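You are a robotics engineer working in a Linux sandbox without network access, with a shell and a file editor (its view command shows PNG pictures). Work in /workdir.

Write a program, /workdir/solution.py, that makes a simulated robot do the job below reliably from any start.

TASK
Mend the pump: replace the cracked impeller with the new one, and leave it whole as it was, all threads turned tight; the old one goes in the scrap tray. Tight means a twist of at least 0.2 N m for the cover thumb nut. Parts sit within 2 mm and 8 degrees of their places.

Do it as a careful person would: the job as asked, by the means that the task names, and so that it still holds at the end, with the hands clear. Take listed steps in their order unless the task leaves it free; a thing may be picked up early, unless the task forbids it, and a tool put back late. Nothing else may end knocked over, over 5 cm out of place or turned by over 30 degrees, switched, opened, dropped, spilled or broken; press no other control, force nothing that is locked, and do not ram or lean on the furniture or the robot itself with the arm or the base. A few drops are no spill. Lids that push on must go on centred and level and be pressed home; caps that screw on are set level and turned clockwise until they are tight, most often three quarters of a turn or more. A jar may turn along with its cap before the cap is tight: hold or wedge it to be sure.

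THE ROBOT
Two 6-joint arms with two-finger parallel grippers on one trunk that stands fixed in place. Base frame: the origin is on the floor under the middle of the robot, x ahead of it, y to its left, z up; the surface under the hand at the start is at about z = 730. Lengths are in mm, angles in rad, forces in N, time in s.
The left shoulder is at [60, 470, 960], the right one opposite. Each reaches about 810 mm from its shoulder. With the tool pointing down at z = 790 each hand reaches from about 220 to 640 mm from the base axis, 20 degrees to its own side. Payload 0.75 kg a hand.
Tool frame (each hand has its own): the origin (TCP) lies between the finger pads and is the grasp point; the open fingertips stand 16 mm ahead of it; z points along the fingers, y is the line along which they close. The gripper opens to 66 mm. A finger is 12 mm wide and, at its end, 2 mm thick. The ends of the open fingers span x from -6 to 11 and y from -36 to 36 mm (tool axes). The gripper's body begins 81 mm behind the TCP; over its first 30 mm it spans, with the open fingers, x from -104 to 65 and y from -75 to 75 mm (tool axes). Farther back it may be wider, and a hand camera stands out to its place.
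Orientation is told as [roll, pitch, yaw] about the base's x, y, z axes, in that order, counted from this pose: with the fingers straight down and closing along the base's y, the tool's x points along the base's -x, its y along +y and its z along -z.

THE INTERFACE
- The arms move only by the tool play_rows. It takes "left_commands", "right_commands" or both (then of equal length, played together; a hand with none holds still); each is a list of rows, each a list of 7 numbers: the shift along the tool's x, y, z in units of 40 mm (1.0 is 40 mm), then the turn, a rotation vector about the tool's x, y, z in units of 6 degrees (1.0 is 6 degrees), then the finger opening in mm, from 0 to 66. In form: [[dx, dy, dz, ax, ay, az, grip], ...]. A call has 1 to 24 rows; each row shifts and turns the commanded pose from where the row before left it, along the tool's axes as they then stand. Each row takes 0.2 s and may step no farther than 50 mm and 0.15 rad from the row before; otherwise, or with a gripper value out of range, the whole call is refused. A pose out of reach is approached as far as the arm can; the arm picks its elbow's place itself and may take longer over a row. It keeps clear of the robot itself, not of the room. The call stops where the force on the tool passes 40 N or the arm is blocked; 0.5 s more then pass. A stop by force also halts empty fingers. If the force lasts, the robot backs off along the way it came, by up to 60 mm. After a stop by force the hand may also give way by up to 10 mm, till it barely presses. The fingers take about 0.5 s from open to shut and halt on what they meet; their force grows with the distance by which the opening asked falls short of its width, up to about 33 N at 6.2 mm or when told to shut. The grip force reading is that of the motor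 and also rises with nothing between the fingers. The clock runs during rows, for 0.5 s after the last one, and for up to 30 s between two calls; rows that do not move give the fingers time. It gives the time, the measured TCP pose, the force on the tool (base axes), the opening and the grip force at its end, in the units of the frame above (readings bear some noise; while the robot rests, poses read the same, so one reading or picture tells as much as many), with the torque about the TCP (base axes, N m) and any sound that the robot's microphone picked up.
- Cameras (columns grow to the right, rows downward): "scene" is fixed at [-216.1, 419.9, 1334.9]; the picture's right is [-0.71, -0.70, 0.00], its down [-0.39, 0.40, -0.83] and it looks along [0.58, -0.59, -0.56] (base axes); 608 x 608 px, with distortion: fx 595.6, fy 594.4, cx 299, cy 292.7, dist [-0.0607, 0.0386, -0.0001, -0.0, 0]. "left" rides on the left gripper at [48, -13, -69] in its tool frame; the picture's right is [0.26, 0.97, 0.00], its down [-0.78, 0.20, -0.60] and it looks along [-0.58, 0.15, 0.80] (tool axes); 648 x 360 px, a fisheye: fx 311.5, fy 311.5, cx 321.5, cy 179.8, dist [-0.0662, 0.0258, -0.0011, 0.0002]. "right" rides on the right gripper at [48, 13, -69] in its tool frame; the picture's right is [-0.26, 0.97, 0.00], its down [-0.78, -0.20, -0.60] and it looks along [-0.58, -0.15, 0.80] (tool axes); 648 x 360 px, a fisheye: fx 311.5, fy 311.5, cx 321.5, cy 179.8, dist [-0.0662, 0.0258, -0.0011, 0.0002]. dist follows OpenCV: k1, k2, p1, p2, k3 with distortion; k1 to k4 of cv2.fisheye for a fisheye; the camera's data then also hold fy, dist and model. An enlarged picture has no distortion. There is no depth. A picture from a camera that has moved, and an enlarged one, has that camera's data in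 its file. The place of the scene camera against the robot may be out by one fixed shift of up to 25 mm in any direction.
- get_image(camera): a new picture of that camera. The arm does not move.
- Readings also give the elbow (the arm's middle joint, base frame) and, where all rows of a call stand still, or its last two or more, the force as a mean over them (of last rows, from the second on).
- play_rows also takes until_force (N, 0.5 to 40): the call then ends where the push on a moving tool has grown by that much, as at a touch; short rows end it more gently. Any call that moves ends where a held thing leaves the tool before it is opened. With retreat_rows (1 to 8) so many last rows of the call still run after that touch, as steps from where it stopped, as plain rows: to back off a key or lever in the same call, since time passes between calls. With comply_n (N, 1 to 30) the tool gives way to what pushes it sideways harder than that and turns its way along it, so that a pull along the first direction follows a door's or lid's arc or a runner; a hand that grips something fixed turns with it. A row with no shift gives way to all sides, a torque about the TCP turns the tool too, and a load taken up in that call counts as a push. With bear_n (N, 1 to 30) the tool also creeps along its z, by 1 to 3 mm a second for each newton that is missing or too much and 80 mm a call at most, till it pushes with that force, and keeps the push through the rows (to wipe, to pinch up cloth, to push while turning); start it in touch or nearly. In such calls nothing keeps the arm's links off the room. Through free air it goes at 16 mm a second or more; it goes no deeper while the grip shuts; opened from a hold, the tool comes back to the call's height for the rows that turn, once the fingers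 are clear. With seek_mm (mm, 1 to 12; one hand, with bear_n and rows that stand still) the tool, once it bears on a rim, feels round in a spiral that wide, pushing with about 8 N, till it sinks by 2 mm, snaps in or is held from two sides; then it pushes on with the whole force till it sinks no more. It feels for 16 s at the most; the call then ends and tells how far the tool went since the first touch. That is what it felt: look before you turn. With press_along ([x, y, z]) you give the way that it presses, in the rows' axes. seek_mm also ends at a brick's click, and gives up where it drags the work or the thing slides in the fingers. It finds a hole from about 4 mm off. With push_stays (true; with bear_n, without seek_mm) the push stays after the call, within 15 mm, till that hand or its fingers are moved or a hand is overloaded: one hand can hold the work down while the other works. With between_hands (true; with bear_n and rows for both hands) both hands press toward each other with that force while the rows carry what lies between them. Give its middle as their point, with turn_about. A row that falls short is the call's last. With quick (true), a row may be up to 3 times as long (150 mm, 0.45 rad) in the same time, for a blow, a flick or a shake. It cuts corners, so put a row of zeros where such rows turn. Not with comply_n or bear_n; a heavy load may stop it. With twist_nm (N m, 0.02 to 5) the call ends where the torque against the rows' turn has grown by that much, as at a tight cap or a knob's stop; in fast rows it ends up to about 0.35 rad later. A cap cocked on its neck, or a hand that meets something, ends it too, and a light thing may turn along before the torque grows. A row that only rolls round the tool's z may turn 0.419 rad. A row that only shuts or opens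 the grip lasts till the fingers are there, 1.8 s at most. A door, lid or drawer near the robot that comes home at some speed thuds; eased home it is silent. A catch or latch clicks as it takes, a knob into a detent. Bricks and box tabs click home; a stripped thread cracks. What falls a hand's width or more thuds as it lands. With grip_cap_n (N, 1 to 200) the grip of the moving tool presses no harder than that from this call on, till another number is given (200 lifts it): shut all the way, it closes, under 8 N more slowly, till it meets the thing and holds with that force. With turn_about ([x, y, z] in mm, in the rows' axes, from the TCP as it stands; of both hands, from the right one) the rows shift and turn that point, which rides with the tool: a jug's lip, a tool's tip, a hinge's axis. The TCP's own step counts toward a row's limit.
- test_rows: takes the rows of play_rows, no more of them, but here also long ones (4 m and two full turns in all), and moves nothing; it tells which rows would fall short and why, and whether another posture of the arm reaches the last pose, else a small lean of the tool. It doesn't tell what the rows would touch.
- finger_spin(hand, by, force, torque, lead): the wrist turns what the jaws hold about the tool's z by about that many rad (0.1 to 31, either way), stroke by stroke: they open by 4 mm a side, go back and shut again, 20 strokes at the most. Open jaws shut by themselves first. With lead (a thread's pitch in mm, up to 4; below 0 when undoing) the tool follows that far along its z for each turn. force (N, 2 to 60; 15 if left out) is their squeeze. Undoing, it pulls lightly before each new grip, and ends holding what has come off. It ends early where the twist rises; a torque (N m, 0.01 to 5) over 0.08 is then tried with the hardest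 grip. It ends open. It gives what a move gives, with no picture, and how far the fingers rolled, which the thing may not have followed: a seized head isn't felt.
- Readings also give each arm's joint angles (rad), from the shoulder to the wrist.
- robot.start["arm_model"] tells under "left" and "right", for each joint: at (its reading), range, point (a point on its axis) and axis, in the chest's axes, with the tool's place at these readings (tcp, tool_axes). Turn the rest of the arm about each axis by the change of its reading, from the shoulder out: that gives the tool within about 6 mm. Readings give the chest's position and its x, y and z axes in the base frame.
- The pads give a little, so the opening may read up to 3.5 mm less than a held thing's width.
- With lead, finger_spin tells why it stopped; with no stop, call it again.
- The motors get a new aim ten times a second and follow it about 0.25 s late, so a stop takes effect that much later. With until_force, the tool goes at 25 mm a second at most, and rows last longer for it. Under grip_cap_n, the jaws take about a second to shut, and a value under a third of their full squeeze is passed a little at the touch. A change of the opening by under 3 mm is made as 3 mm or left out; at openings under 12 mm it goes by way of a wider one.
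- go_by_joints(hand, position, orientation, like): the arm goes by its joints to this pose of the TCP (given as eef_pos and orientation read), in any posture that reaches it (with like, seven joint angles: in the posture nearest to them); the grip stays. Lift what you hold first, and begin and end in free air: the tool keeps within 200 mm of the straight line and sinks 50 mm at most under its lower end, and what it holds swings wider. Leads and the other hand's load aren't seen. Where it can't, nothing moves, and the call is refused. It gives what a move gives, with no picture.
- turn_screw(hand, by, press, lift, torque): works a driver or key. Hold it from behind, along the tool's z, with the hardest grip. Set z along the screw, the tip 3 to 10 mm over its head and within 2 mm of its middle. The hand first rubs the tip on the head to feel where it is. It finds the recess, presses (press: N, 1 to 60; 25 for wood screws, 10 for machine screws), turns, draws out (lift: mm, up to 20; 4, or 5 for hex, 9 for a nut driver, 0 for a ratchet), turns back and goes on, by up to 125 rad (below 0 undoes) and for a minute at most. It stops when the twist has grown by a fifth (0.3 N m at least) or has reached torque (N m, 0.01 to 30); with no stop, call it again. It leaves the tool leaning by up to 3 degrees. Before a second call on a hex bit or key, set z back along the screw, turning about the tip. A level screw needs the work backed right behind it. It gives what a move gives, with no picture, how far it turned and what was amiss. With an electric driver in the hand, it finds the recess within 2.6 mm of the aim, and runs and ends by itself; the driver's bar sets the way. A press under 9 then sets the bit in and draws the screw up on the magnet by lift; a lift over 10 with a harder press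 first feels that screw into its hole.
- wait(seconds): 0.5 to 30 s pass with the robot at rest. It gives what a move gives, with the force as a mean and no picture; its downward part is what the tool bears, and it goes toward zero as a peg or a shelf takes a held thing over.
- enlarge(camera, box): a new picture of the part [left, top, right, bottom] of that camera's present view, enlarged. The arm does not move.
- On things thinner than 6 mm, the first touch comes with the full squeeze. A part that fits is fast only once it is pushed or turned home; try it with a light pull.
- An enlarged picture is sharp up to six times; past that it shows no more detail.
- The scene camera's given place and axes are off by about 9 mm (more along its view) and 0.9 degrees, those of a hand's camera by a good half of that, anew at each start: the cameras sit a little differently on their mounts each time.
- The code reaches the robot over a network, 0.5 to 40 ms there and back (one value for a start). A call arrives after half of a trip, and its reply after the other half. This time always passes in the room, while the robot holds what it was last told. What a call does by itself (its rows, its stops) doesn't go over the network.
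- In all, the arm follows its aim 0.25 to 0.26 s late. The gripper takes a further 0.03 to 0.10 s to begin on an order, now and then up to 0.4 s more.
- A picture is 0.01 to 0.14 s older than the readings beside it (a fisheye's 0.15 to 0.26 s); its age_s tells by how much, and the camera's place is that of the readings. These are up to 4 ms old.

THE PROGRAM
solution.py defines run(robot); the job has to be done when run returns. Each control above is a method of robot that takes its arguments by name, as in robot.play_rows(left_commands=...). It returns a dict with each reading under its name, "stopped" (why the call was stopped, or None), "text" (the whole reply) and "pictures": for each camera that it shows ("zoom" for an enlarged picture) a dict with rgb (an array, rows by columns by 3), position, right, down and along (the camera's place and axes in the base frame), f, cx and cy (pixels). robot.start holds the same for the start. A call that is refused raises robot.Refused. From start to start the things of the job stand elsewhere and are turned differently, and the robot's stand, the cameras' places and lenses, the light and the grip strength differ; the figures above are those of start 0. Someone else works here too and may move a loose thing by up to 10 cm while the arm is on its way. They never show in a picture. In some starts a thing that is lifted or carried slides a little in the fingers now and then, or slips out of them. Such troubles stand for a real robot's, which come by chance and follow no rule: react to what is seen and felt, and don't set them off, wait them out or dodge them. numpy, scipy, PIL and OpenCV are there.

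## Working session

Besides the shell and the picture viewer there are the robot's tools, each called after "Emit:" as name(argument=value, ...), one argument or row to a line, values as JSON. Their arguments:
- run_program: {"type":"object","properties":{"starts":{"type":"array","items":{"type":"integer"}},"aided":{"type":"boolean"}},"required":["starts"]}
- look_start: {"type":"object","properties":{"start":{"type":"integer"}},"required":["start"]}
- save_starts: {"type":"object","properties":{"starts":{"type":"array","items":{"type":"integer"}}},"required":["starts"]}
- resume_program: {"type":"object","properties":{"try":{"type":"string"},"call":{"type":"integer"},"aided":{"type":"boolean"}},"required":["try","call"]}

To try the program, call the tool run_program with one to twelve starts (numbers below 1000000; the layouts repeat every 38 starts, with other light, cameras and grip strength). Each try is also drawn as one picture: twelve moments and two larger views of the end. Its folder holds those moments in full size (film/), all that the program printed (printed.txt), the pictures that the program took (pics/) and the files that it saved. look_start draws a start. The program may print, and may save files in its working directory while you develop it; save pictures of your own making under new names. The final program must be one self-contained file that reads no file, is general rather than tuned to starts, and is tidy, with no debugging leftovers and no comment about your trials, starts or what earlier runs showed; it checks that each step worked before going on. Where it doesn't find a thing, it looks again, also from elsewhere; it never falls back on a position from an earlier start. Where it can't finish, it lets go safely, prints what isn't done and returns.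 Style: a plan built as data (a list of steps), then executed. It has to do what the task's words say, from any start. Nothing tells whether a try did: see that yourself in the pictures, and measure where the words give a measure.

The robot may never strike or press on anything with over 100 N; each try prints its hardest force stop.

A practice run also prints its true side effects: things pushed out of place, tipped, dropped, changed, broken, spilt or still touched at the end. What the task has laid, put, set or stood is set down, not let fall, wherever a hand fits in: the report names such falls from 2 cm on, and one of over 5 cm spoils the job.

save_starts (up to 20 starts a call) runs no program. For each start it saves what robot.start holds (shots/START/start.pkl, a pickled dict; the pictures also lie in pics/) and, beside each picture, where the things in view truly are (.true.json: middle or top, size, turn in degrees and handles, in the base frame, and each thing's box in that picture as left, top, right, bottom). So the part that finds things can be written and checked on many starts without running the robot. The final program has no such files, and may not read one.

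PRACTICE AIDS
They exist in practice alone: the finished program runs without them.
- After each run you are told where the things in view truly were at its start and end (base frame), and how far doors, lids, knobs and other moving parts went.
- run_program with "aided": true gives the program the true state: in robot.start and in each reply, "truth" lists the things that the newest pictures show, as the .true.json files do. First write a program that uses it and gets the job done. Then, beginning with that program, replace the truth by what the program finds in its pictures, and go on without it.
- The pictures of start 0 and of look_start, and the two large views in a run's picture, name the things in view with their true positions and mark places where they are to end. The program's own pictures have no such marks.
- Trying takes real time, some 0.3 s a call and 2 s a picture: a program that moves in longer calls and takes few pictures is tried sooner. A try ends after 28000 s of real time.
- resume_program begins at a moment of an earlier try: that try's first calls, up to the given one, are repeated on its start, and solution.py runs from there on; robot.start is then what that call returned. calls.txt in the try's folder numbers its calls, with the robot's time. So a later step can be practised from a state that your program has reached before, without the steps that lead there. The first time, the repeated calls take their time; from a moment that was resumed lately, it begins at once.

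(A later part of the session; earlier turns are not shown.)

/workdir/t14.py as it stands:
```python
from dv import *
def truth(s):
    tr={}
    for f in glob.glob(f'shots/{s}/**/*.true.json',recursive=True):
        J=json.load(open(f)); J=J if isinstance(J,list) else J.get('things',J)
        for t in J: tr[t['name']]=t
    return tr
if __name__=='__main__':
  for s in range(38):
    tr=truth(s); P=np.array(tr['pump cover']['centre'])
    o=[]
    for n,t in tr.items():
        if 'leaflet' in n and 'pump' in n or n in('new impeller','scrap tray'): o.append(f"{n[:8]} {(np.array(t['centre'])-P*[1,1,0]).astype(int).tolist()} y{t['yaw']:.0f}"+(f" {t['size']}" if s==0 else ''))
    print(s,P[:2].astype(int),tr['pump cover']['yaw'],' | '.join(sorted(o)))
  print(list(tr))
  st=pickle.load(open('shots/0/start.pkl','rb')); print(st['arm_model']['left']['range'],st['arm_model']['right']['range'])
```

```bash
cd /workdir; cat src/g_job.py src/h_plan.py
```

```text
# ---------------------------------------------------------------- the work

FREE_BENCH = (-160, -280), (100, 220)   # corners of the room round the pump, in its frame
SPARE_OPENING = 16.0
STEEPEST = 0.7              # the lean at which the hand's body still clears the bench
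LONGEST_SLIDE = 15.0        # of a thing that is still in the fingers
GRASP_WITHIN = spread((0.8, 0.8, 1.2), 1)
SEAT_WITHIN = spread((0.45, 0.45, 1.5), (0.7, 0.7, 0.5))
THREAD = 6 * 2 * np.pi      # the turn from tight to free; a turn is 1 mm
SNUG, TIGHT = 0.22, 0.32    # N m at the wrist


class Job(Scene):
    """Choosing how to handle the things, and handling them."""

    # ---- choosing

    def strain(self, arm, tools, thing, limit=np.inf):
        """How awkward it is to handle a thing in each of these tool poses; infinite where it can't be done."""
        high = tools.copy()
        high[:, 2, 3] = np.maximum(tools[:, 2, 3], TRAVEL_Z + thing.attitudes[0].waist + 11)
        stretch = np.maximum(arm.stretch(tools), arm.stretch(high))
        costs = (np.maximum(stretch - 545, 0) / 15) ** 2 + 0.2 * arm.wrist(tools)[1] ** 2 + 84 * (1 + tools[:, 2, 2])
        able = (costs < limit) & (tilt_of(tools) > np.pi - STEEPEST) & (np.abs(tools[:, 2, 1]) < 0.25)
        able[able] = arm.reaches(tools[able]) & arm.reaches(high[able])
        costs[~able] = np.inf
        if able.any():
            room = self.room(hand_points(thing.width + SPARE_OPENING), tools[able], thing)
            costs[able] += np.where(room < 3, np.inf, np.maximum(25 - room, 0) ** 2 / 40)
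        return costs

    def room(self, points, poses, thing):
        """How far the points, carried to each of the poses, are from everything but the thing."""
        points = carry_each(poses, points)
        bodies = [(other.pose, other.bulk) for other in self.things
                  if not (other is thing or other.lost or self.holder(other))]
        return np.min([gap(points, pose, bulk) for pose, bulk in [PLATFORM, *bodies]], 0)

    def choose(self, thing, targets, costs):
        """The best arm, hold and target for a thing, or None."""
        holder, least, best = self.holder(thing), np.inf, None
        grasps = [(0.0, holder, holder.hold)] if holder else []
        for arm in [] if holder else self.arms:
            holds = thing.holds(thing.attitude)
            strains = self.strain(arm, thing.pose @ np.linalg.inv(holds), thing)
            grasps += [(cost, arm, hold) for cost, hold in zip(strains, holds)]
        for cost, arm, hold in sorted(grasps, key=lambda grasp: grasp[0]):
            if cost + np.min(costs) >= least:
                break
            with np.errstate(invalid="ignore"):
                totals = cost + costs + self.strain(arm, targets @ inv(hold), thing, least - cost - costs)
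            if totals.min() < least:
                least, best = totals.min(), (arm, hold, targets[totals.argmin()])
        say('choose', thing, least, best and (best[0].name, pose_text(best[2]), 'leans', np.pi - tilt_of(np.array([thing.pose, best[2]]) @ inv(best[1]))))  #D
        return best

    def bare_places(self, thing, shared):
        """Poses on the free bench near the pump, with their costs. shared: both hands are to reach them."""
        step, margin = (45, 30) if thing.fallen else (15, 10)
        places = [(x, y, 0) for x in range(-140, 90, step) for y in range(-240, 220, step)]
        poses = np.array([upright(place, yaw) for place in places for yaw in YAWS[::2]])
        points = carry(thing.lying(thing.attitude), thing.points)
        poses = poses[inside(carry_each(poses, points), FREE_BENCH).all(1)]
        costs, poses = np.linalg.norm(poses[:, :3, 3], axis=1) / 80, self.pump.pose @ poses
        room = self.room(points, poses, thing)
        costs += np.maximum(30 - room, 0) ** 2 / 60
        for arm in self.arms if shared else ():
            costs += (np.maximum(np.linalg.norm(poses[:, :2, 3] - arm.shoulder[:2], axis=1) - 540, 0) / 10) ** 2
        poses, costs = poses[room > margin], costs[room > margin]
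        return self.stages(thing, poses, costs) if thing.fallen else (poses, costs)

    def stages(self, thing, places, costs):
        """Poses on these places that leave a fallen thing nearer upright, or else easier to take by its top."""
        now, poses, totals = thing.attitudes.index(thing.attitude), [], []
        spins = YAWS[::2] if thing.attitude.tilt == np.pi else [0.0]
        for attitude in thing.attitudes[now - 1:now + 1]:
            onward = np.min([self.strain(arm, places @ thing.lying(attitude) @ inv(hold), thing) for arm in self.arms
                             for hold in thing.holds(attitude)[-2:]], 0) if attitude.tilt else 0.0
            for extra in (0.0, 0.13, 0.26, 0.39):
                poses += [places @ thing.lying(attitude, extra) @ upright((0, 0, 0), spin) for spin in spins]
                totals += [costs + np.minimum(onward, 99) + 100 * (attitude.tilt + extra)] * len(spins)
        return np.vstack(poses), np.concatenate(totals)

    def turning(self, nut):
        """The arm that turns a nut, how far it falls short of doing so upright, and half a stroke."""
        arm = self.nearest(nut.pose[:3, 3], free=True)
        stretch = arm.stretch(raised(self.seat_of(nut) @ inv(nut.hold(0, 0)), 30))
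        return (arm, 0.0, FULL_ROLL) if stretch < FULL_STRETCH else (arm, stretch - FULL_STRETCH + 8, 0.7)

    def nut_grasp(self, nut, roll):
        """The tool's pose on a nut that is on its stud: the higher the nut, the deeper it lies in the fingers."""
        arm, short, _ = self.turning(nut)
        seat = self.seat_of(nut)[:3, 3]
        lean = np.arcsin(short / (WRIST + nut.pad[2]) / np.cos(roll)) if short else 0.0
        hold = nut.hold(arm.azimuth(seat) + roll, lean)
        return frame((seat + nut.pose[:3, 3]) / 2 + UP) @ inv(hold)

    # ---- taking and putting

    def approach(self, arm, thing, hold):
        """Bring the open fingers round a thing, looking on the way."""
        for height in (60 - 40 * (np.pi - tilt_of(thing.pose @ inv(hold))), 22):
            expected = thing.pose
            arm.grip = thing.width + SPARE_OPENING
            self.travel(arm, arm.eased(raised(thing.pose @ inv(hold), height)))
            self.resight(arm, thing)
            if np.linalg.norm(six_of(inv(expected) @ thing.pose) / spread(15, 20)) > 1:
                raise Moved
        arm.step(thing.pose @ inv(hold), stride=8)
        arm.settle(thing.pose @ inv(hold), GRASP_WITHIN)

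    def grip(self, arm, thing):
        thing.handled = True
        arm.squeeze(0, grip_cap_n=thing.grip_force)
        if thing.grip_force < 10:
            arm.note(self.robot.wait(seconds=1.5))
        say('grip', thing, brief(arm))  #D
        if not (-9 if thing.soft else -4) < arm.opening - thing.width < 2.5:
            self.lose(thing, "isn't between the fingers")
        thing.misses = ()

    def take(self, arm, thing):
        """Lift a gripped thing clear, and see how it is held."""
        hold = inv(arm.pose) @ thing.pose
        arm.held, arm.hold = thing, frame((0, -carry(hold, UP * thing.attitude.waist)[1], 0)) @ hold
        clear, thing.seated = thing.seat.entry + 8 if on_pump(thing.pose) else 12, False
        arm.step(raised(arm.pose, clear), stride=4, free=False)
        self.rise(arm)
        self.look(arm)

    def pick(self, thing, targets, costs=0.0):
        """Get a thing into a hand that can bring it to one of the targets; tell the arm and that target."""
        for _ in range(8):
            choice = self.choose(thing, targets, costs)
            if choice is None:
                return None
            arm, hold, target = choice
            if arm.held:
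                return arm, target
            with suppress(Moved):
                self.approach(arm, thing, hold)
                self.grip(arm, thing)
                self.take(arm, thing)
        raise Trouble(f"the {thing} can't be picked up")

    def fetch(self, thing, targets):
        """As pick, but if need be the thing is first stood where either hand can take it anew."""
        self.find(thing)
        choice = self.pick(thing, targets)
        if choice is None:
            self.lay_aside(thing, shared=True)
            choice = self.pick(thing, targets)
        if choice is None:
            raise Trouble(f"no hand can bring the {thing} there")
        return choice

    def release(self, arm):
        """Open the fingers and draw them up."""
        thing = arm.held
        thing.pose = arm.pose @ arm.hold
        arm.held = None
        arm.squeeze(thing.width + SPARE_OPENING, grip_cap_n=200)
        arm.step(arm.eased(raised(arm.pose, 35)), stride=10)

    def set_down(self, arm, target, into=None):
        """Lower the held thing till it stands, let go and see that it stands there."""
        thing = arm.held
        self.travel(arm, raised(target, 25) @ inv(arm.hold))
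        picture = self.look(arm)
        if into and self.has_left(arm, picture, into):
            raise Moved
        arm.step(raised(target, 5) @ inv(arm.hold), stride=8)
        arm.step(raised(target, -3) @ inv(arm.hold), stride=3, free=False)
        say('down', thing, self.height_over(arm, target), brief(arm))  #D
        if self.height_over(arm, target) > LONGEST_SLIDE:
            raise Trouble(f"something is in the way of the {thing}")
        self.release(arm)
        thing.pose = thing.settled(BENCH + (TRAY_FLOOR if into else 0))
        self.resight(arm, thing)

    def lay_aside(self, thing, shared=False):
        """Stand a thing on the free bench. One that has fallen over is turned upright, stage by stage."""
        self.find(thing)
        for _ in range(6):
            choice = self.pick(thing, *self.bare_places(thing, shared))
            if choice:
                self.set_down(*choice)
                if not thing.fallen:
                    return
        raise Trouble(f"the {thing} can't be laid aside")

    def scrap(self, thing):
        """Set a thing down in the tray."""
        tray, places = self.tray, np.array([upright((0, 0, TRAY_FLOOR), yaw) for yaw in YAWS])
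        for _ in range(5):
            self.find(tray)
            self.find(thing)
            middle = carry(inv(tray.pose) @ thing.pose, UP * 15)
            if not self.holder(thing) and np.all(np.abs(middle) < (45, 35, 35)):
                return
            arm, _ = self.fetch(thing, tray.pose @ places)
            self.view(arm, tray.pose[:3, 3], 220)
            self.resight(arm, tray)
            with suppress(Moved):
                self.set_down(*self.fetch(thing, tray.pose @ places), into=tray)
        raise Trouble(f"the {thing} isn't in the tray")

    # ---- fitting

    def height_over(self, arm, target):
        return (arm.pose @ arm.hold)[2, 3] - target[2, 3]

    def enter(self, arm, target):
        """Line the held part up just over its guide and sink it; tell whether the guide has taken it."""
        entry = arm.held.seat.entry
        arm.step(raised(target, entry + 5) @ inv(arm.hold), stride=5)
        arm.settle(raised(target, entry) @ inv(arm.hold), SEAT_WITHIN, arm.hold[:3, 3], short=4)
        for depth in (4.5, 6.5):
            arm.sink(self.height_over(arm, target) - entry + depth)
            say('  sink', six_of(inv(target) @ arm.pose @ arm.hold) / spread(1, 1), truth_of(arm.held), brief(arm))  #D
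            if self.height_over(arm, target) < entry - 2:
                return True
        return False

    def lower(self, arm, target):
        """Feel down the guide in short steps; tell whether the held part gets to the end of it."""
        stalls, rest = 0, arm.held.seat.rest
        while stalls < 2 and self.height_over(arm, target) > rest + 0.5:
            before = self.height_over(arm, target)
            arm.step(raised(target, max(before - 6, rest - 3) - 2 * stalls) @ inv(arm.hold), stride=3, free=False)
            stalls = stalls + 1 if before - self.height_over(arm, target) < 1.5 else 0
            say('  lower', six_of(inv(target) @ arm.pose @ arm.hold) / spread(1, 1), truth_of(arm.held), brief(arm))  #D
        return self.height_over(arm, target) < rest + 2.5

    def insert(self, arm, target):
        """Bring the held part onto its guide and down it, trying a little to each side if it catches."""
        part = arm.held
        seat = part.seat
        if part is self.cover:
            above = raised(target, seat.entry + 20) @ inv(arm.hold)
            self.travel(arm, arm.eased(min((above @ frame((0, y, 0)) for y in (-60, 60)), key=arm.stretch)))
            self.look(arm)
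        self.travel(arm, raised(target, seat.entry + 14) @ inv(arm.hold))
        for x, y in ((0, 0), (0, 0), (0, 0), (1, 0), (-1, 0), (0, 1), (0, -1), (1, 1), (-1, -1), (1, -1), (-1, 1)):
            self.look(arm)
            aim = frame((x, y, 0)) @ target
            if self.enter(arm, aim) and self.lower(arm, aim):
                return
            arm.step(raised(arm.pose, seat.entry + 12 - self.height_over(arm, target)), stride=4, free=False)
        raise Trouble(f"the {part} doesn't go on")

    def fit(self, part):
        """Put a part on its shaft or studs."""
        self.find(part)
        if part.seated:
            return
        targets = np.array([self.seat_of(part, yaw) for yaw in np.arange(0, 6.28, part.seat.period)])
        arm, target = self.fetch(part, targets)
        self.insert(arm, target)
        self.release(arm)
        self.seat(part, raised(target, part.seat.rest))
        self.check_seated(arm, part)

    def check_seated(self, arm, part):
        """See that a part is in its seat, and tell how high it stands there."""
        picture = self.look(arm)
        fit = arm.sight(picture, part.solids, part.pose, self.backdrop(arm, part), spread((1, 1, 2), (1, 1, 3)))
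        report(self, arm, picture, fit, f'seated {part} {six_of(inv(part.pose) @ fit.place) / spread(1, 1)}', fit.good)  #D
        if not (fit.good and self.in_seat(part, fit.place)):
            self.lose(part, "doesn't show in its seat")
        return fit.place[2, 3] - self.seat_of(part)[2, 3]

    # ---- the nuts

    def twirl(self, nut, angle):
        """Turn the hand that is at a nut about the stud."""
        arm, short, _ = self.turning(nut)
        if short:
            arm.swing(angle, nut.pad)
        else:
            arm.spin(angle)

    def regrip(self, arm, nut, start, roll):
        """Let go of a nut, turn the hand back from one roll to another and grip again."""
        arm.squeeze(nut.width + 10)
        self.twirl(nut, start - roll)
        arm.settle(self.nut_grasp(nut, start), spread((1.3, 1.3, 1.7), 1.5))
        self.grip(arm, nut)

    def reach_nut(self, arm, nut, roll):
        self.approach(arm, nut, inv(self.nut_grasp(nut, roll)) @ nut.pose)
        self.grip(arm, nut)

    def comes_off(self, arm, nut):
        """Pull lightly at a nut, and tell whether it follows."""
        gripped = arm.pose
        for _ in range(2):
            arm.step(raised(arm.pose, 13), stride=3, free=False)
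            rise = arm.pose[2, 3] - gripped[2, 3]
            say('pull', rise, truth_of(nut), brief(arm))  #D
            if rise > 5.5:
                nut.pose = raised(nut.pose, rise)
                return True
        arm.step(gripped, stride=3, free=False)
        return False

    def unscrew(self, nut):
        """Turn a nut back till a light pull lifts it off."""
        arm, _, half = self.turning(nut)
        self.reach_nut(arm, nut, -half)
        for _ in range(int(THREAD / half)):
            self.twirl(nut, 2 * half)
            if arm.twist > -SNUG:
                self.wind(nut, nut.undone + 2 * half)
            say('stroke', nut.undone / 6.283, arm.twist, truth_of(nut), brief(arm))  #D
            if nut.undone > THREAD + 2.5 and arm.opening > nut.width - 2.7 and self.comes_off(arm, nut):
                return self.take(arm, nut)
            self.regrip(arm, nut, -half, half)
        raise Trouble(f"the {nut} doesn't come off")

    def take_off(self, nut):
        self.find(nut)
        if nut.seated:
            self.unscrew(nut)
        self.lay_aside(nut)

    @staticmethod
    def feels_tight(twists):
        """Whether the twists of the last pulls show a tight nut; the fingers slip on its knurl soon after."""
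        snug = np.array(twists) > SNUG
        return (snug[-4:].sum() >= 2 and max(twists[-4:-1]) > TIGHT) or snug[-12:].sum() >= 7

    def screw_on(self, nut):
        """Turn a nut down, the last of the way in short pulls, till it feels tight and is seen to be down."""
        self.fit(nut)
        arm, _, half = self.turning(nut)
        self.reach_nut(arm, nut, half)
        roll, twists = half, [0.0]
        while not self.feels_tight(twists) and nut.undone > -np.pi:
            if roll < 0.15 - half:
                self.regrip(arm, nut, half, roll)
                roll = half
            angle = min(roll + half, max(nut.undone - 3.5, 0.15 if twists[-1] > SNUG else 0.35))
            self.twirl(nut, -angle)
            roll -= angle
            twists.append(arm.twist)
            self.wind(nut, nut.undone - angle)
            say('screw', nut.undone / 6.283, arm.twist, truth_of(nut), brief(arm))  #D
        arm.squeeze(nut.width + SPARE_OPENING)
        arm.step(arm.eased(raised(arm.pose, 35)), stride=10)
        self.wind(nut, 0.0)
        height = self.check_seated(arm, nut)
        if height > 0.9 or not self.feels_tight(twists):
            self.wind(nut, height * 2 * np.pi)
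            raise Trouble(f"the {nut} isn't tight yet")

    # ---- ending

    def clear_hands(self):
        for arm in self.arms:
            self.rest(arm)

    def give_up(self):
        """Set down whatever is still held, and move the hands clear."""
        self.recover()
        for arm in self.arms:
            if arm.held:
                self.lay_aside(arm.held)
        self.clear_hands()

    def recover(self):
        """After a trouble: see what is still held, let go of the rest, and lift the hands."""
        for arm in self.arms:
            arm.note(self.robot.wait(seconds=1.5))
            if arm.held and arm.empty:
                arm.held.lost, arm.held.pose, arm.held = True, arm.pose @ arm.hold, None
            if not arm.held and arm.grip < 10:
                arm.squeeze(arm.opening + 12, grip_cap_n=200)
            self.rise(arm)
# ---------------------------------------------------------------- the plan

TRIES = 7


def make_plan(job):
    """The steps: what each is to bring about, the method that does it, and its arguments."""
    plan = [("find the pump, the new impeller and the scrap tray", job.survey)]
    plan += [(f"unscrew the {nut} and lay it aside", job.take_off, nut) for nut in job.nuts]
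    plan += [("lay the cover aside", job.lay_aside, job.cover),
             ("put the cracked impeller in the scrap tray", job.scrap, job.old),
             ("fit the new impeller", job.fit, job.new),
             ("fit the cover", job.fit, job.cover)]
    plan += [(f"screw the {nut} on tight", job.screw_on, nut) for nut in job.nuts]
    return plan + [("move the hands clear", job.clear_hands)]


def attempt(job, aim, method, *arguments):
    """Do a step, again and again if it meets trouble; tell whether it was done."""
    for count in range(TRIES):
        try:
            if count:
                job.recover()
            method(*arguments)
            return True
        except (Trouble, job.robot.Refused) as trouble:
            print(f"Trying to {aim}: {trouble}.")
            say('TROUBLE', aim, trouble)  #D
    return False


def run(robot):
    robot = dev_robot(robot)  #D
    job = Job(robot)
    plan = make_plan(job)
    plan = dev_plan(job, plan)  #D
    while plan and attempt(job, *plan[0]):
        dev_done(job, plan)  #D
        plan.pop(0)
    if plan:
        attempt(job, "let go safely", job.give_up)
        print("Not done: " + "; ".join(step[0] for step in plan) + ".")
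    else:
        print("The pump is mended.")
```

```bash
cd /workdir; cat build.py devtools.py; cat sim.py; cat t32.py; cat x_drop.py x1.py; cat rs.sh; ls runs | tail -30
```

```text
"""build.py final | dev [resume_folder call] [steps=N] [x=file]"""
import sys,glob,re
src='\n\n'.join(open(f).read().strip('\n')+'\n' for f in sorted(glob.glob('/workdir/src/[a-y]_*.py')))
a=sys.argv[1:]
if a[0]=='final':
    src=''.join(l for l in src.splitlines(True) if not l.rstrip().endswith('#D'))
else:
    opt=dict(x.split('=') for x in a if '=' in x); a=[x for x in a if '=' not in x]
    src+=open('/workdir/devtools.py').read()+f"\nRESUME={(a[1],int(a[2])) if len(a)>1 else None}\nSTEPS={opt.get('steps')}\n"
    if 'x' in opt: src+=open(opt['x']).read()
compile(src,'solution.py','exec'); open('/workdir/solution.py','w').write(src); print(len(src.splitlines()),'lines')
import pickle, time, os, glob, json
np.set_printoptions(precision=2,suppress=True,linewidth=200)
_out=None; _spy=None
def say(*a):
    global _out
    if _out is None: _out=open('dev.txt','w')
    print(f'[{_spy.n} {_spy.t:.0f}s]' if _spy else '',*[round(x,2) if isinstance(x,float) else x for x in a],file=_out,flush=True)
def _raw(f):
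    d=json.load(open(f[:-4]+'.json')); d['rgb']=cv2.imread(f)[...,::-1].copy(); return d
class Spy:
    def __init__(s,robot,resume=None):
        global _spy
        _spy=s; s._r=robot; s.Refused=robot.Refused; s.n=0; s.t=0; s.old=[]; s.f=open('log.pkl','wb'); s.known={}; s.truth=None
        s.start=robot.start
        if resume:
            e=pickle.load(open(f'/workdir/runs/{resume[0]}/log.pkl','rb')); s.start=dict(e['r'])
            s.start['pictures']={k:dict(v,rgb=cv2.imdecode(v['rgb'],1)) for k,v in e['pics'].items()}
        s._add('start',{},s.start)
        if resume: s.n=resume[1]
    def _add(s,name,kw,r):
        rr={k:v for k,v in r.items() if k!='pictures'}; s.t=r.get('time_s',s.t); s.truth=r.get('truth') or s.truth
        pics={k:dict(v,rgb=cv2.imencode('.png',v['rgb'])[1]) for k,v in (r.get('pictures') or {}).items()}
        pickle.dump(dict(n=s.n,name=name,kw=kw,r=rr,pics=pics,state=state_of(_job) if pics and _job else None),s.f); s.f.flush()
    def __getattr__(s,name):
        def f(**kw):
            s.n+=1
            r=getattr(s._r,name)(**kw); s._add(name,kw,r); return r
        return f
_job=None
def state_of(job):
    return dict(arms=[{k:(v.name if k=='held' and v else v) for k,v in vars(a).items() if k not in('robot','reply')} for a in job.arms],
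                things=[{k:v for k,v in vars(t).items() if k in('seated','lost','pose','undone','handled','misses')} for t in job.things])
def load_state(job,st):
    for t,d in zip(job.things,st['things']): vars(t).update(d)
    for a,d in zip(job.arms,st['arms']):
        vars(a).update(d); a.held=next((t for t in job.things if t.name==d['held']),None)
def dev_robot(robot): return Spy(robot,RESUME)
def dev_plan(job,plan):
    global _job
    _job=job
    if RESUME:
        st=pickle.load(open(f'/workdir/runs/{RESUME[0]}/state{RESUME[1]}.pkl','rb')); load_state(job,st)
        plan=plan[len(plan)-st['left']:]
    if STEPS: 
        global _cut
        _cut=max(len(plan)-STEPS,0); plan=plan[:STEPS]
    if 'experiment' in globals(): plan=[('experiment',experiment,job)]
    return plan
_cut=0
def dev_done(job,plan):
    st=state_of(job); st['left']=len(plan)-1+_cut; pickle.dump(st,open(f'state{_spy.n}.pkl','wb')); say('DONE',plan[0][0],'cpu',time.process_time())
_names={'left thumb nut':'cover thumb nut','right thumb nut':'cover thumb nut','cover':'pump cover'}
def truth_of(thing):
    c=[t for t in _spy.truth or [] if t['name']==_names.get(thing.name,thing.name)]
    if not c: return ''
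    arm=_job.holder(thing); P=arm.pose@arm.hold if arm else thing.pose
    t=min(c,key=lambda t:np.linalg.norm(np.array(t['centre'])-P[:3,3]))
    return f"T({t['centre'][0]:.0f},{t['centre'][1]:.0f},{t['centre'][2]:.0f} y{wrap(t['yaw']+90,360):.0f} t{t['tilt']})"
def pose_text(P): return f"({P[0,3]:.1f},{P[1,3]:.1f},{P[2,3]:.1f} y{np.degrees(yaw_of(P)):.1f} t{np.degrees(tilt_of(P)):.1f})"
def report(job,arm,picture,fit,name,ok):
    cam=arm.true_pose(arm.joints,fit.errors)@arm.mount; d=six_of(inv(arm.pose)@arm.true_pose(arm.joints,fit.errors))/spread(1,1)
    th=next((t for t in job.things[1:] if t.name in name),None)
    say(arm.name[0],name,'OK' if ok else 'no',f'{fit.support:.2f}/{fit.seen:.0f}','arm',d.round(1),pose_text(cam@fit.pose) if name!='pump' else '',truth_of(th) if th else '')
    _draw(picture,fit)
def report_hold(job,arm,picture,fit):
    H=arm.mount@fit.pose; w=carry(H,UP*arm.held.attitude.waist)
    say(arm.name[0],'hold',arm.held,f'{fit.support:.2f}/{fit.seen:.0f}','waist',w.round(1),'change',(turn_of(H@inv(arm.hold))*57.3).round(1),pose_text(arm.pose@H),truth_of(arm.held),'open',arm.opening)
    _draw(picture,fit)
def _draw(p,fit):
    p.fits=getattr(p,'fits',[])+[fit]; draw(p,p.fits,'')
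def draw(p,fits,name,sc=2):
    if _spy.old: return
    im=cv2.resize(np.clip(p.rgb[...,::-1]*170,0,255).astype(np.uint8),None,fx=sc,fy=sc,interpolation=cv2.INTER_CUBIC)
    for f in fits:
        if not hasattr(f,'misses'): continue
        px=p.project(carry(f.pose,f.edges.points))
        for q,m,c in zip(px,f.misses,f.clear):
            cv2.circle(im,tuple(np.round(((q+.5)*sc-.5)*16).astype(int)),16,(0,255,0) if c>.25 and abs(m)<1.2 else (255,0,255),-1,cv2.LINE_AA,4)
    cv2.putText(im,f'{_spy.n} {name}',(10,30),0,1,(0,255,255),2)
    cv2.imwrite(f'fit{_spy.n:04d}.jpg',im)
def brief(a):
    r,h=a.reply,a.name
    return f"F={r[h+'_ft_force']} M={r[h+'_moment']} open={r[h+'_opening']} ff={r[h+'_finger_force']} lag={(a.lag*1000).round()}"
# kinematic dry run of the plan on the saved layouts
from t14 import *
LOG=[]
def say(*a):
    if a[0] in('choose','TROUBLE'): LOG.append(' '.join(f'{x:.1f}' if isinstance(x,float) else str(x) for x in a))
import dv; dv.say=say
for n in('report','report_hold','truth_of','brief','dev_done'): setattr(dv,n,lambda *a:'')
dv.pose_text=lambda P:str(P[:3,3].round())+' t%.2f'%tilt_of(P)
class Fake:
    Refused=KeyError
    def __init__(s,st): s.start=st; s.r={k:v for k,v in st.items() if k!='pictures'}; s.t=0; s.c={}; s.smax=0; s.gmin=(99,'')
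    def wait(s,seconds): s.t+=seconds; return s.r
    def play_rows(s,left_commands=None,right_commands=None,**o):
        a=s.job.arms[left_commands is None]; rows=left_commands or right_commands; n=a.name; s.t+=.5+.2*len(rows)
        for r in rows: assert np.linalg.norm(r[:3])*40<=50 and (np.linalg.norm(r[3:6])*6<=8.59 or np.linalg.norm(r[:5])<1e-5 and abs(r[5])*6<24),r
        j=a.joints; C=s.c.get(n,a.reading)
        for r in rows: C=C@nudge(np.array(r[:6])*spread(40,6)); j=a.solve(C,j)
        s.c[n]=C; j=np.clip(a.joints,j-LAGS[1],j-LAGS[0]); P=a.forward(j)[0]; s.smax=max(s.smax,a.stretch(P)); assert abs(j[5])<3 and abs(j[3])<3,j
        s.r=dict(s.r,stopped=None,text=''); s.r[n+'_eef_pos']=P[:3,3]; s.r[n+'_orientation']=Rotation.from_matrix(P[:3,:3]@FINGERS_DOWN).as_euler('xyz'); s.r[n+'_joint angles']=np.insert(j,2,0)
        near=min([t for t in s.job.things if t.width and not(t in(s.job.old,s.job.new) and t.seated and s.job.cover.seated)],key=lambda t:np.linalg.norm(carry(t.pose,UP*t.attitude.waist)-carry(P,t.pad)))
        s.r[n+'_finger_force']=30; t=a.held or near; s.r[n+'_opening']=max(a.grip,t.width-1); s.r[n+'_moment']=[0,0,.35 if t.undone<.4 and 'nut' in t.name and s.job.new.seated else 0]
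        if P[2,3]<800:
            g=s.job.room(hand_points(s.r[n+'_opening']),P[None],t)[0]; s.gmin=min(s.gmin,(round(float(g),1),t.name))
        return s.r
def look(self,arm):
    arm.robot.t+=.5
    if arm.held: arm.held.pose=arm.pose@arm.hold
    p=type('P',(),dict(has_pump=True,has_load=True))(); return p
Scene.look=look; Scene.resight=lambda s,a,t:look(s,a); Job.check_seated=lambda *a:0.0; Scene.has_left=lambda *a:False
for s in map(int,sys.argv[2:]) if len(sys.argv)>2 else range(38):
    tr=truth(s); R=Fake(pickle.load(open(f'shots/{s}/start.pkl','rb'))); job=R.job=Job(R); LOG.clear(); t0=time.time()
    job.put_at(job.pump,upright((*tr['pump cover']['centre'][:2],730))); job.put_at(job.new,tpose(tr['new impeller'])); job.put_at(job.tray,tpose(tr['scrap tray']))
    plan=make_plan(job)[1:]
    for a in job.arms: job.calibrate(a)
    while plan and attempt(job,*plan[0]): LOG.append(f'DONE {plan.pop(0)[0]} {R.t:.0f}')
    print(s,job.pump.pose[:2,3],'left',len(plan),f't={R.t:.0f} smax={R.smax:.0f} gap={R.gmin} cpu={time.time()-t0:.0f}',[job.turning(n)[1] for n in job.nuts],'choices',sum(l.startswith('choose') for l in LOG),'inf',[l.split(' inf')[0][7:] for l in LOG if ' inf' in l],flush=True)
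    if sys.argv[1]=='v': print('\n'.join(LOG))
# offline search: t32.py RUN thing from to
from dv import *
import dv
run,name,a,b=sys.argv[1],sys.argv[2],int(sys.argv[3]),int(sys.argv[4])
L,job=joblog('runs/'+run); ims=[]
names={'nut0':'cover thumb nut','nut1':'cover thumb nut','cover':'pump cover','old':'cracked impeller','new':'new impeller'}
for n in range(a,b+1):
    if n in L and L[n]['name']=='get_image':
        arm,p=at(job,L,n); arm.note(L[n-1]['r'])
        th=job.nuts[int(name[-1])] if 'nut' in name else getattr(job,name); th.lost=th.handled=True; th.seated=False
        f=arm.sight(p,job.solids(job.pump),job.pump.pose,job.backdrop(arm,job.pump))
        if f.sure: arm.learn(f)
        t=time.time(); fits=job.sightings(arm,p,th)
        T=[(x['centre'],x['yaw'],x['tilt']) for x in L[n]['r'].get('truth',[]) if x['name']==names[name]]
        print(n,f'{time.time()-t:.1f}s',T)
        for f in fits[:3]:
            print('     ',f'{f.support:.2f}/{f.seen:.0f}',carry(f.place,UP*7).round(),np.degrees([yaw_of(f.place),tilt_of(f.place)]).round(),getattr(f,'fill',''))
            q=p.project(carry(f.pose,UP*7)); im=draw(p,[f],3); c=cv2.getRectSubPix(im,(300,300),tuple(map(float,q*3)))
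            cv2.putText(c,f'{n} {f.support:.2f}/{f.seen:.0f} t{np.degrees(tilt_of(f.place)):.0f}',(4,18),0,.6,(0,255,255),2); ims.append(c)
if ims: mont(ims[:24],'v/a.png',6)

def drop(job, thing, pose):
    job.find(thing)
    if not job.holder(thing):
        job.fetch(thing, np.array([pose @ upright((0,0,0), yaw) for yaw in YAWS]))
    arm = job.holder(thing)
    _, _, target = job.choose(thing, np.array([pose @ upright((0,0,0), yaw) for yaw in YAWS]), 0.0) or (0,0,pose)
    job.travel(arm, target @ inv(arm.hold))
    arm.squeeze(thing.width + 14, grip_cap_n=200)
    arm.note(job.robot.wait(seconds=1.0))
    arm.step(arm.eased(raised(arm.pose, 30)))
    thing.pose, arm.held, thing.lost, thing.handled = target, None, True, True
    job.recover()
    say('DROPPED', thing, pose_text(target))

def drop(job, thing, pose):
    job.find(thing)
    if not job.holder(thing):
        job.fetch(thing, np.array([pose @ upright((0,0,0), yaw) for yaw in YAWS]))
    arm = job.holder(thing)
    _, _, target = job.choose(thing, np.array([pose @ upright((0,0,0), yaw) for yaw in YAWS]), 0.0) or (0,0,pose)
    job.travel(arm, target @ inv(arm.hold))
    arm.squeeze(thing.width + 14, grip_cap_n=200)
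    arm.note(job.robot.wait(seconds=1.0))
    arm.step(arm.eased(raised(arm.pose, 30)))
    thing.pose, arm.held, thing.lost, thing.handled = target, None, True, True
    job.recover()
    say('DROPPED', thing, pose_text(target))
def experiment(job):
    rng = np.random.default_rng(1)
    nut = job.nuts[0]; nut.handled = True
    for k in range(6):
        drop(job, nut, raised(job.seat_of(nut), rng.uniform(25, 45)) @ nudge(np.r_[rng.normal(0, 3, 2), 0, rng.normal(0, .08, 2), 0]))
        ok = attempt(job, 'take off', job.take_off, nut)
        say('RESULT', ok, truth_of(nut))
        if not ok: break
#!/bin/bash
# summary of runs
for d in "$@"; do echo "== $d, last: $(grep DONE $d/dev.txt | tail -1 | cut -c1-70)"; grep -E "TROUBLE" $d/dev.txt | cut -c1-150 | head -8; grep ' hold ' $d/dev.txt | awk '{s=$0; sub(/.*waist \[/,"",s); sub(/\].*/,"",s); split(s,a," "); if (a[3]>13.2||a[3]<7) print}' | cut -c1-170 | head -8; echo "sinks: $(grep -c '  sink' $d/dev.txt)"; grep -E "seated" $d/dev.txt | sed -E 's/ arm .*//' | cut -c1-120; done
021_start25
021_start3
021_start31
021_start34
021_start36
021_start7
021_start8
022_start0
022_start1
022_start7
023_start0
024_start0
025_start1
025_start7
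025_start8
026_start17
026_start4
026_start6
026_start8
027_start50
027_start52
027_start55
027_start58
027_start63
027_start67
028_start5
028_start9
029_start55
029_start58
030_start52
```

```bash
cd /workdir; (timeout 3000 python sim.py q > sim_all.txt 2>&1 &) ; python build.py dev
```

```text
1730 lines
```

Emit:
run_program(
  starts=[58,46,93,45,60,40],
  aided=true,
)

```text
start 58: the program ran to its end; ended at 1207 s after 726 calls; force stops 1, the hardest at 40 N; side effects: none; picture: runs/031_start58/film.png
truly, at the start (base frame, mm): new impeller middle [364.0, 32.0, 752.0], turned 149.0 degrees; pump cover middle [500.0, 95.0, 821.0], turned -90.0 degrees; cover thumb nut middle [500.0, 149.0, 822.0], turned -90.0 degrees; cover thumb nut middle [500.0, 41.0, 822.0], turned -90.0 degrees; pump scrap top [490.0, 245.0, 734.0], turned -90.0 degrees; scrap tray middle [490.0, 245.0, 741.0], turned -90.0 degrees; leaflet middle [707.0, 41.0, 856.0], turned -85.0 degrees; black lead boot middle [575.0, -331.0, 754.0], turned 0.0 degrees
truly, at the end (base frame, mm): pump cover middle [501.0, 94.0, 821.0], turned -90.0 degrees; cover thumb nut middle [500.0, 149.0, 822.0], turned 78.0 degrees; cover thumb nut middle [500.0, 41.0, 822.0], turned 7.0 degrees; cracked impeller middle [489.0, 242.0, 756.0], turned -75.0 degrees; pump scrap top [491.0, 245.0, 734.0], turned -90.0 degrees; scrap tray middle [491.0, 245.0, 741.0], turned -90.0 degrees; red lead boot middle [575.0, -393.0, 754.0], turned 0.0 degrees; black lead boot middle [575.0, -331.0, 754.0], turned 0.0 degrees; red lead boot middle [575.0, -455.0, 754.0], turned 0.0 degrees
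Trying to screw the left thumb nut on tight: stopped in row 3 (left hand): the force on the tool passed its limit at 40 N (the readings are from after the stop); the commanded pose is now the measured one.
The pump is mended.

start 46: the program ran to its end; ended at 1478 s after 860 calls; force stops 0; side effects: none; picture: runs/031_start46/film.png
truly, at the start (base frame, mm): new impeller middle [473.0, -46.0, 752.0], turned -53.0 degrees; pump cover middle [500.0, 95.0, 821.0], turned -90.0 degrees; cover thumb nut middle [500.0, 149.0, 822.0], turned -90.0 degrees; cover thumb nut middle [500.0, 41.0, 822.0], turned -90.0 degrees; pump scrap top [542.0, 236.0, 734.0], turned 84.0 degrees; scrap tray middle [542.0, 236.0, 741.0], turned 84.0 degrees; black lead boot middle [575.0, -331.0, 754.0], turned 0.0 degrees
truly, at the end (base frame, mm): new impeller middle [500.0, 95.0, 804.0], turned -30.0 degrees; pump cover middle [459.0, 206.0, 754.0], turned -121.0 degrees; cover thumb nut middle [500.0, 149.0, 822.0], turned 102.0 degrees; cover thumb nut middle [500.0, 41.0, 822.0], turned 63.0 degrees; cracked impeller middle [545.0, 230.0, 756.0], turned -66.0 degrees; pump scrap top [544.0, 235.0, 734.0], turned 84.0 degrees; red lead boot middle [575.0, -393.0, 754.0], turned 0.0 degrees; black lead boot middle [575.0, -331.0, 754.0], turned 0.0 degrees; red lead boot middle [575.0, -455.0, 754.0], turned 0.0 degrees; scrap tray middle [544.0, 235.0, 741.0], turned 84.0 degrees
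Trying to fit the cover: stopped in row 8 (left hand): the held thing left the tool; the commanded pose is now the measured one.
The pump is mended.

start 93: the program ran to its end; ended at 1239 s after 747 calls; force stops 0; side effects: none; picture: runs/031_start93/film.png
truly, at the start (base frame, mm): new impeller middle [480.0, -230.0, 752.0], turned 3.0 degrees; pump cover middle [450.0, -55.0, 821.0], turned -90.0 degrees; cover thumb nut middle [450.0, -1.0, 822.0], turned -90.0 degrees; cover thumb nut middle [450.0, -109.0, 822.0], turned -90.0 degrees; pump scrap top [440.0, 95.0, 734.0], turned -90.0 degrees; scrap tray middle [440.0, 95.0, 741.0], turned -90.0 degrees; leaflet middle [705.0, -107.0, 856.0], turned -108.0 degrees; black lead boot middle [525.0, -481.0, 754.0], turned 0.0 degrees
truly, at the end (base frame, mm): pump cover middle [450.0, -54.0, 821.0], turned -90.0 degrees; cover thumb nut middle [450.0, -1.0, 822.0], turned -31.0 degrees; cover thumb nut middle [450.0, -109.0, 822.0], turned 166.0 degrees; cracked impeller middle [439.0, 93.0, 756.0], turned -89.0 degrees; pump scrap top [440.0, 95.0, 734.0], turned -90.0 degrees; black lead boot middle [525.0, -481.0, 754.0], turned 0.0 degrees; red lead boot middle [525.0, -543.0, 754.0], turned 0.0 degrees; red lead boot middle [525.0, -605.0, 754.0], turned 0.0 degrees
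The pump is mended.

start 45: the program ran to its end; ended at 823 s after 531 calls; force stops 0; side effects: none; picture: runs/031_start45/film.png
truly, at the start (base frame, mm): new impeller middle [315.0, -167.0, 752.0], turned -31.0 degrees; pump cover middle [450.0, -105.0, 821.0], turned -90.0 degrees; cover thumb nut middle [450.0, -51.0, 822.0], turned -90.0 degrees; cover thumb nut middle [450.0, -159.0, 822.0], turned -90.0 degrees; pump scrap top [486.0, 41.0, 734.0], turned -52.0 degrees; scrap tray middle [486.0, 41.0, 741.0], turned -52.0 degrees
truly, at the end (base frame, mm): new impeller middle [450.0, -105.0, 804.0], turned -30.0 degrees; pump cover middle [451.0, -105.0, 821.0], turned -90.0 degrees; cover thumb nut middle [450.0, -51.0, 822.0], turned 108.0 degrees; cover thumb nut middle [450.0, -159.0, 822.0], turned 161.0 degrees; cracked impeller middle [484.0, 42.0, 756.0], turned -21.0 degrees; pump scrap top [486.0, 41.0, 734.0], turned -52.0 degrees; black lead boot middle [525.0, -531.0, 754.0], turned 0.0 degrees; red lead boot middle [525.0, -593.0, 754.0], turned 0.0 degrees
The pump is mended.

start 60: the program ran to its end; ended at 766 s after 475 calls; force stops 0; side effects: none; picture: runs/031_start60/film.png
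truly, at the start (base frame, mm): new impeller middle [349.0, -55.0, 752.0], turned 10.0 degrees; pump cover middle [450.0, 95.0, 821.0], turned -90.0 degrees; cover thumb nut middle [450.0, 149.0, 822.0], turned -90.0 degrees; cover thumb nut middle [450.0, 41.0, 822.0], turned -90.0 degrees; pump scrap top [489.0, -95.0, 734.0], turned 61.0 degrees; scrap tray middle [489.0, -95.0, 741.0], turned 61.0 degrees
truly, at the end (base frame, mm): pump cover middle [451.0, 94.0, 821.0], turned -90.0 degrees; cover thumb nut middle [450.0, 149.0, 822.0], turned 12.0 degrees; cover thumb nut middle [450.0, 41.0, 822.0], turned 139.0 degrees; cracked impeller middle [489.0, -95.0, 756.0], turned -119.0 degrees; pump scrap top [489.0, -95.0, 734.0], turned 61.0 degrees; red lead boot middle [525.0, -393.0, 754.0], turned 0.0 degrees; black lead boot middle [525.0, -331.0, 754.0], turned 0.0 degrees; red lead boot middle [525.0, -455.0, 754.0], turned 0.0 degrees
The pump is mended.

start 40: the program ran to its end; ended at 709 s after 435 calls; force stops 0; side effects: none; picture: runs/031_start40/film.png
truly, at the start (base frame, mm): new impeller middle [253.0, -212.0, 752.0], turned -68.0 degrees; pump cover middle [400.0, -5.0, 821.0], turned -90.0 degrees; cover thumb nut middle [400.0, 49.0, 822.0], turned -90.0 degrees; cover thumb nut middle [400.0, -59.0, 822.0], turned -90.0 degrees; pump scrap top [422.0, 145.0, 734.0], turned -56.0 degrees; scrap tray middle [422.0, 145.0, 741.0], turned -56.0 degrees; black lead boot middle [475.0, -431.0, 754.0], turned 0.0 degrees
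truly, at the end (base frame, mm): pump cover middle [400.0, -4.0, 821.0], turned -90.0 degrees; cover thumb nut middle [400.0, 49.0, 822.0], turned 172.0 degrees; cover thumb nut middle [400.0, -59.0, 822.0], turned 168.0 degrees; cracked impeller middle [425.0, 145.0, 756.0], turned -71.0 degrees; pump scrap top [422.0, 145.0, 734.0], turned -56.0 degrees; black lead boot middle [475.0, -431.0, 754.0], turned 0.0 degrees; red lead boot middle [475.0, -493.0, 754.0], turned 0.0 degrees; red lead boot middle [475.0, -555.0, 754.0], turned 0.0 degrees; scrap tray middle [422.0, 145.0, 741.0], turned -56.0 degrees; black coil lead middle [590.0, -431.0, 752.0]
The pump is mended.
```

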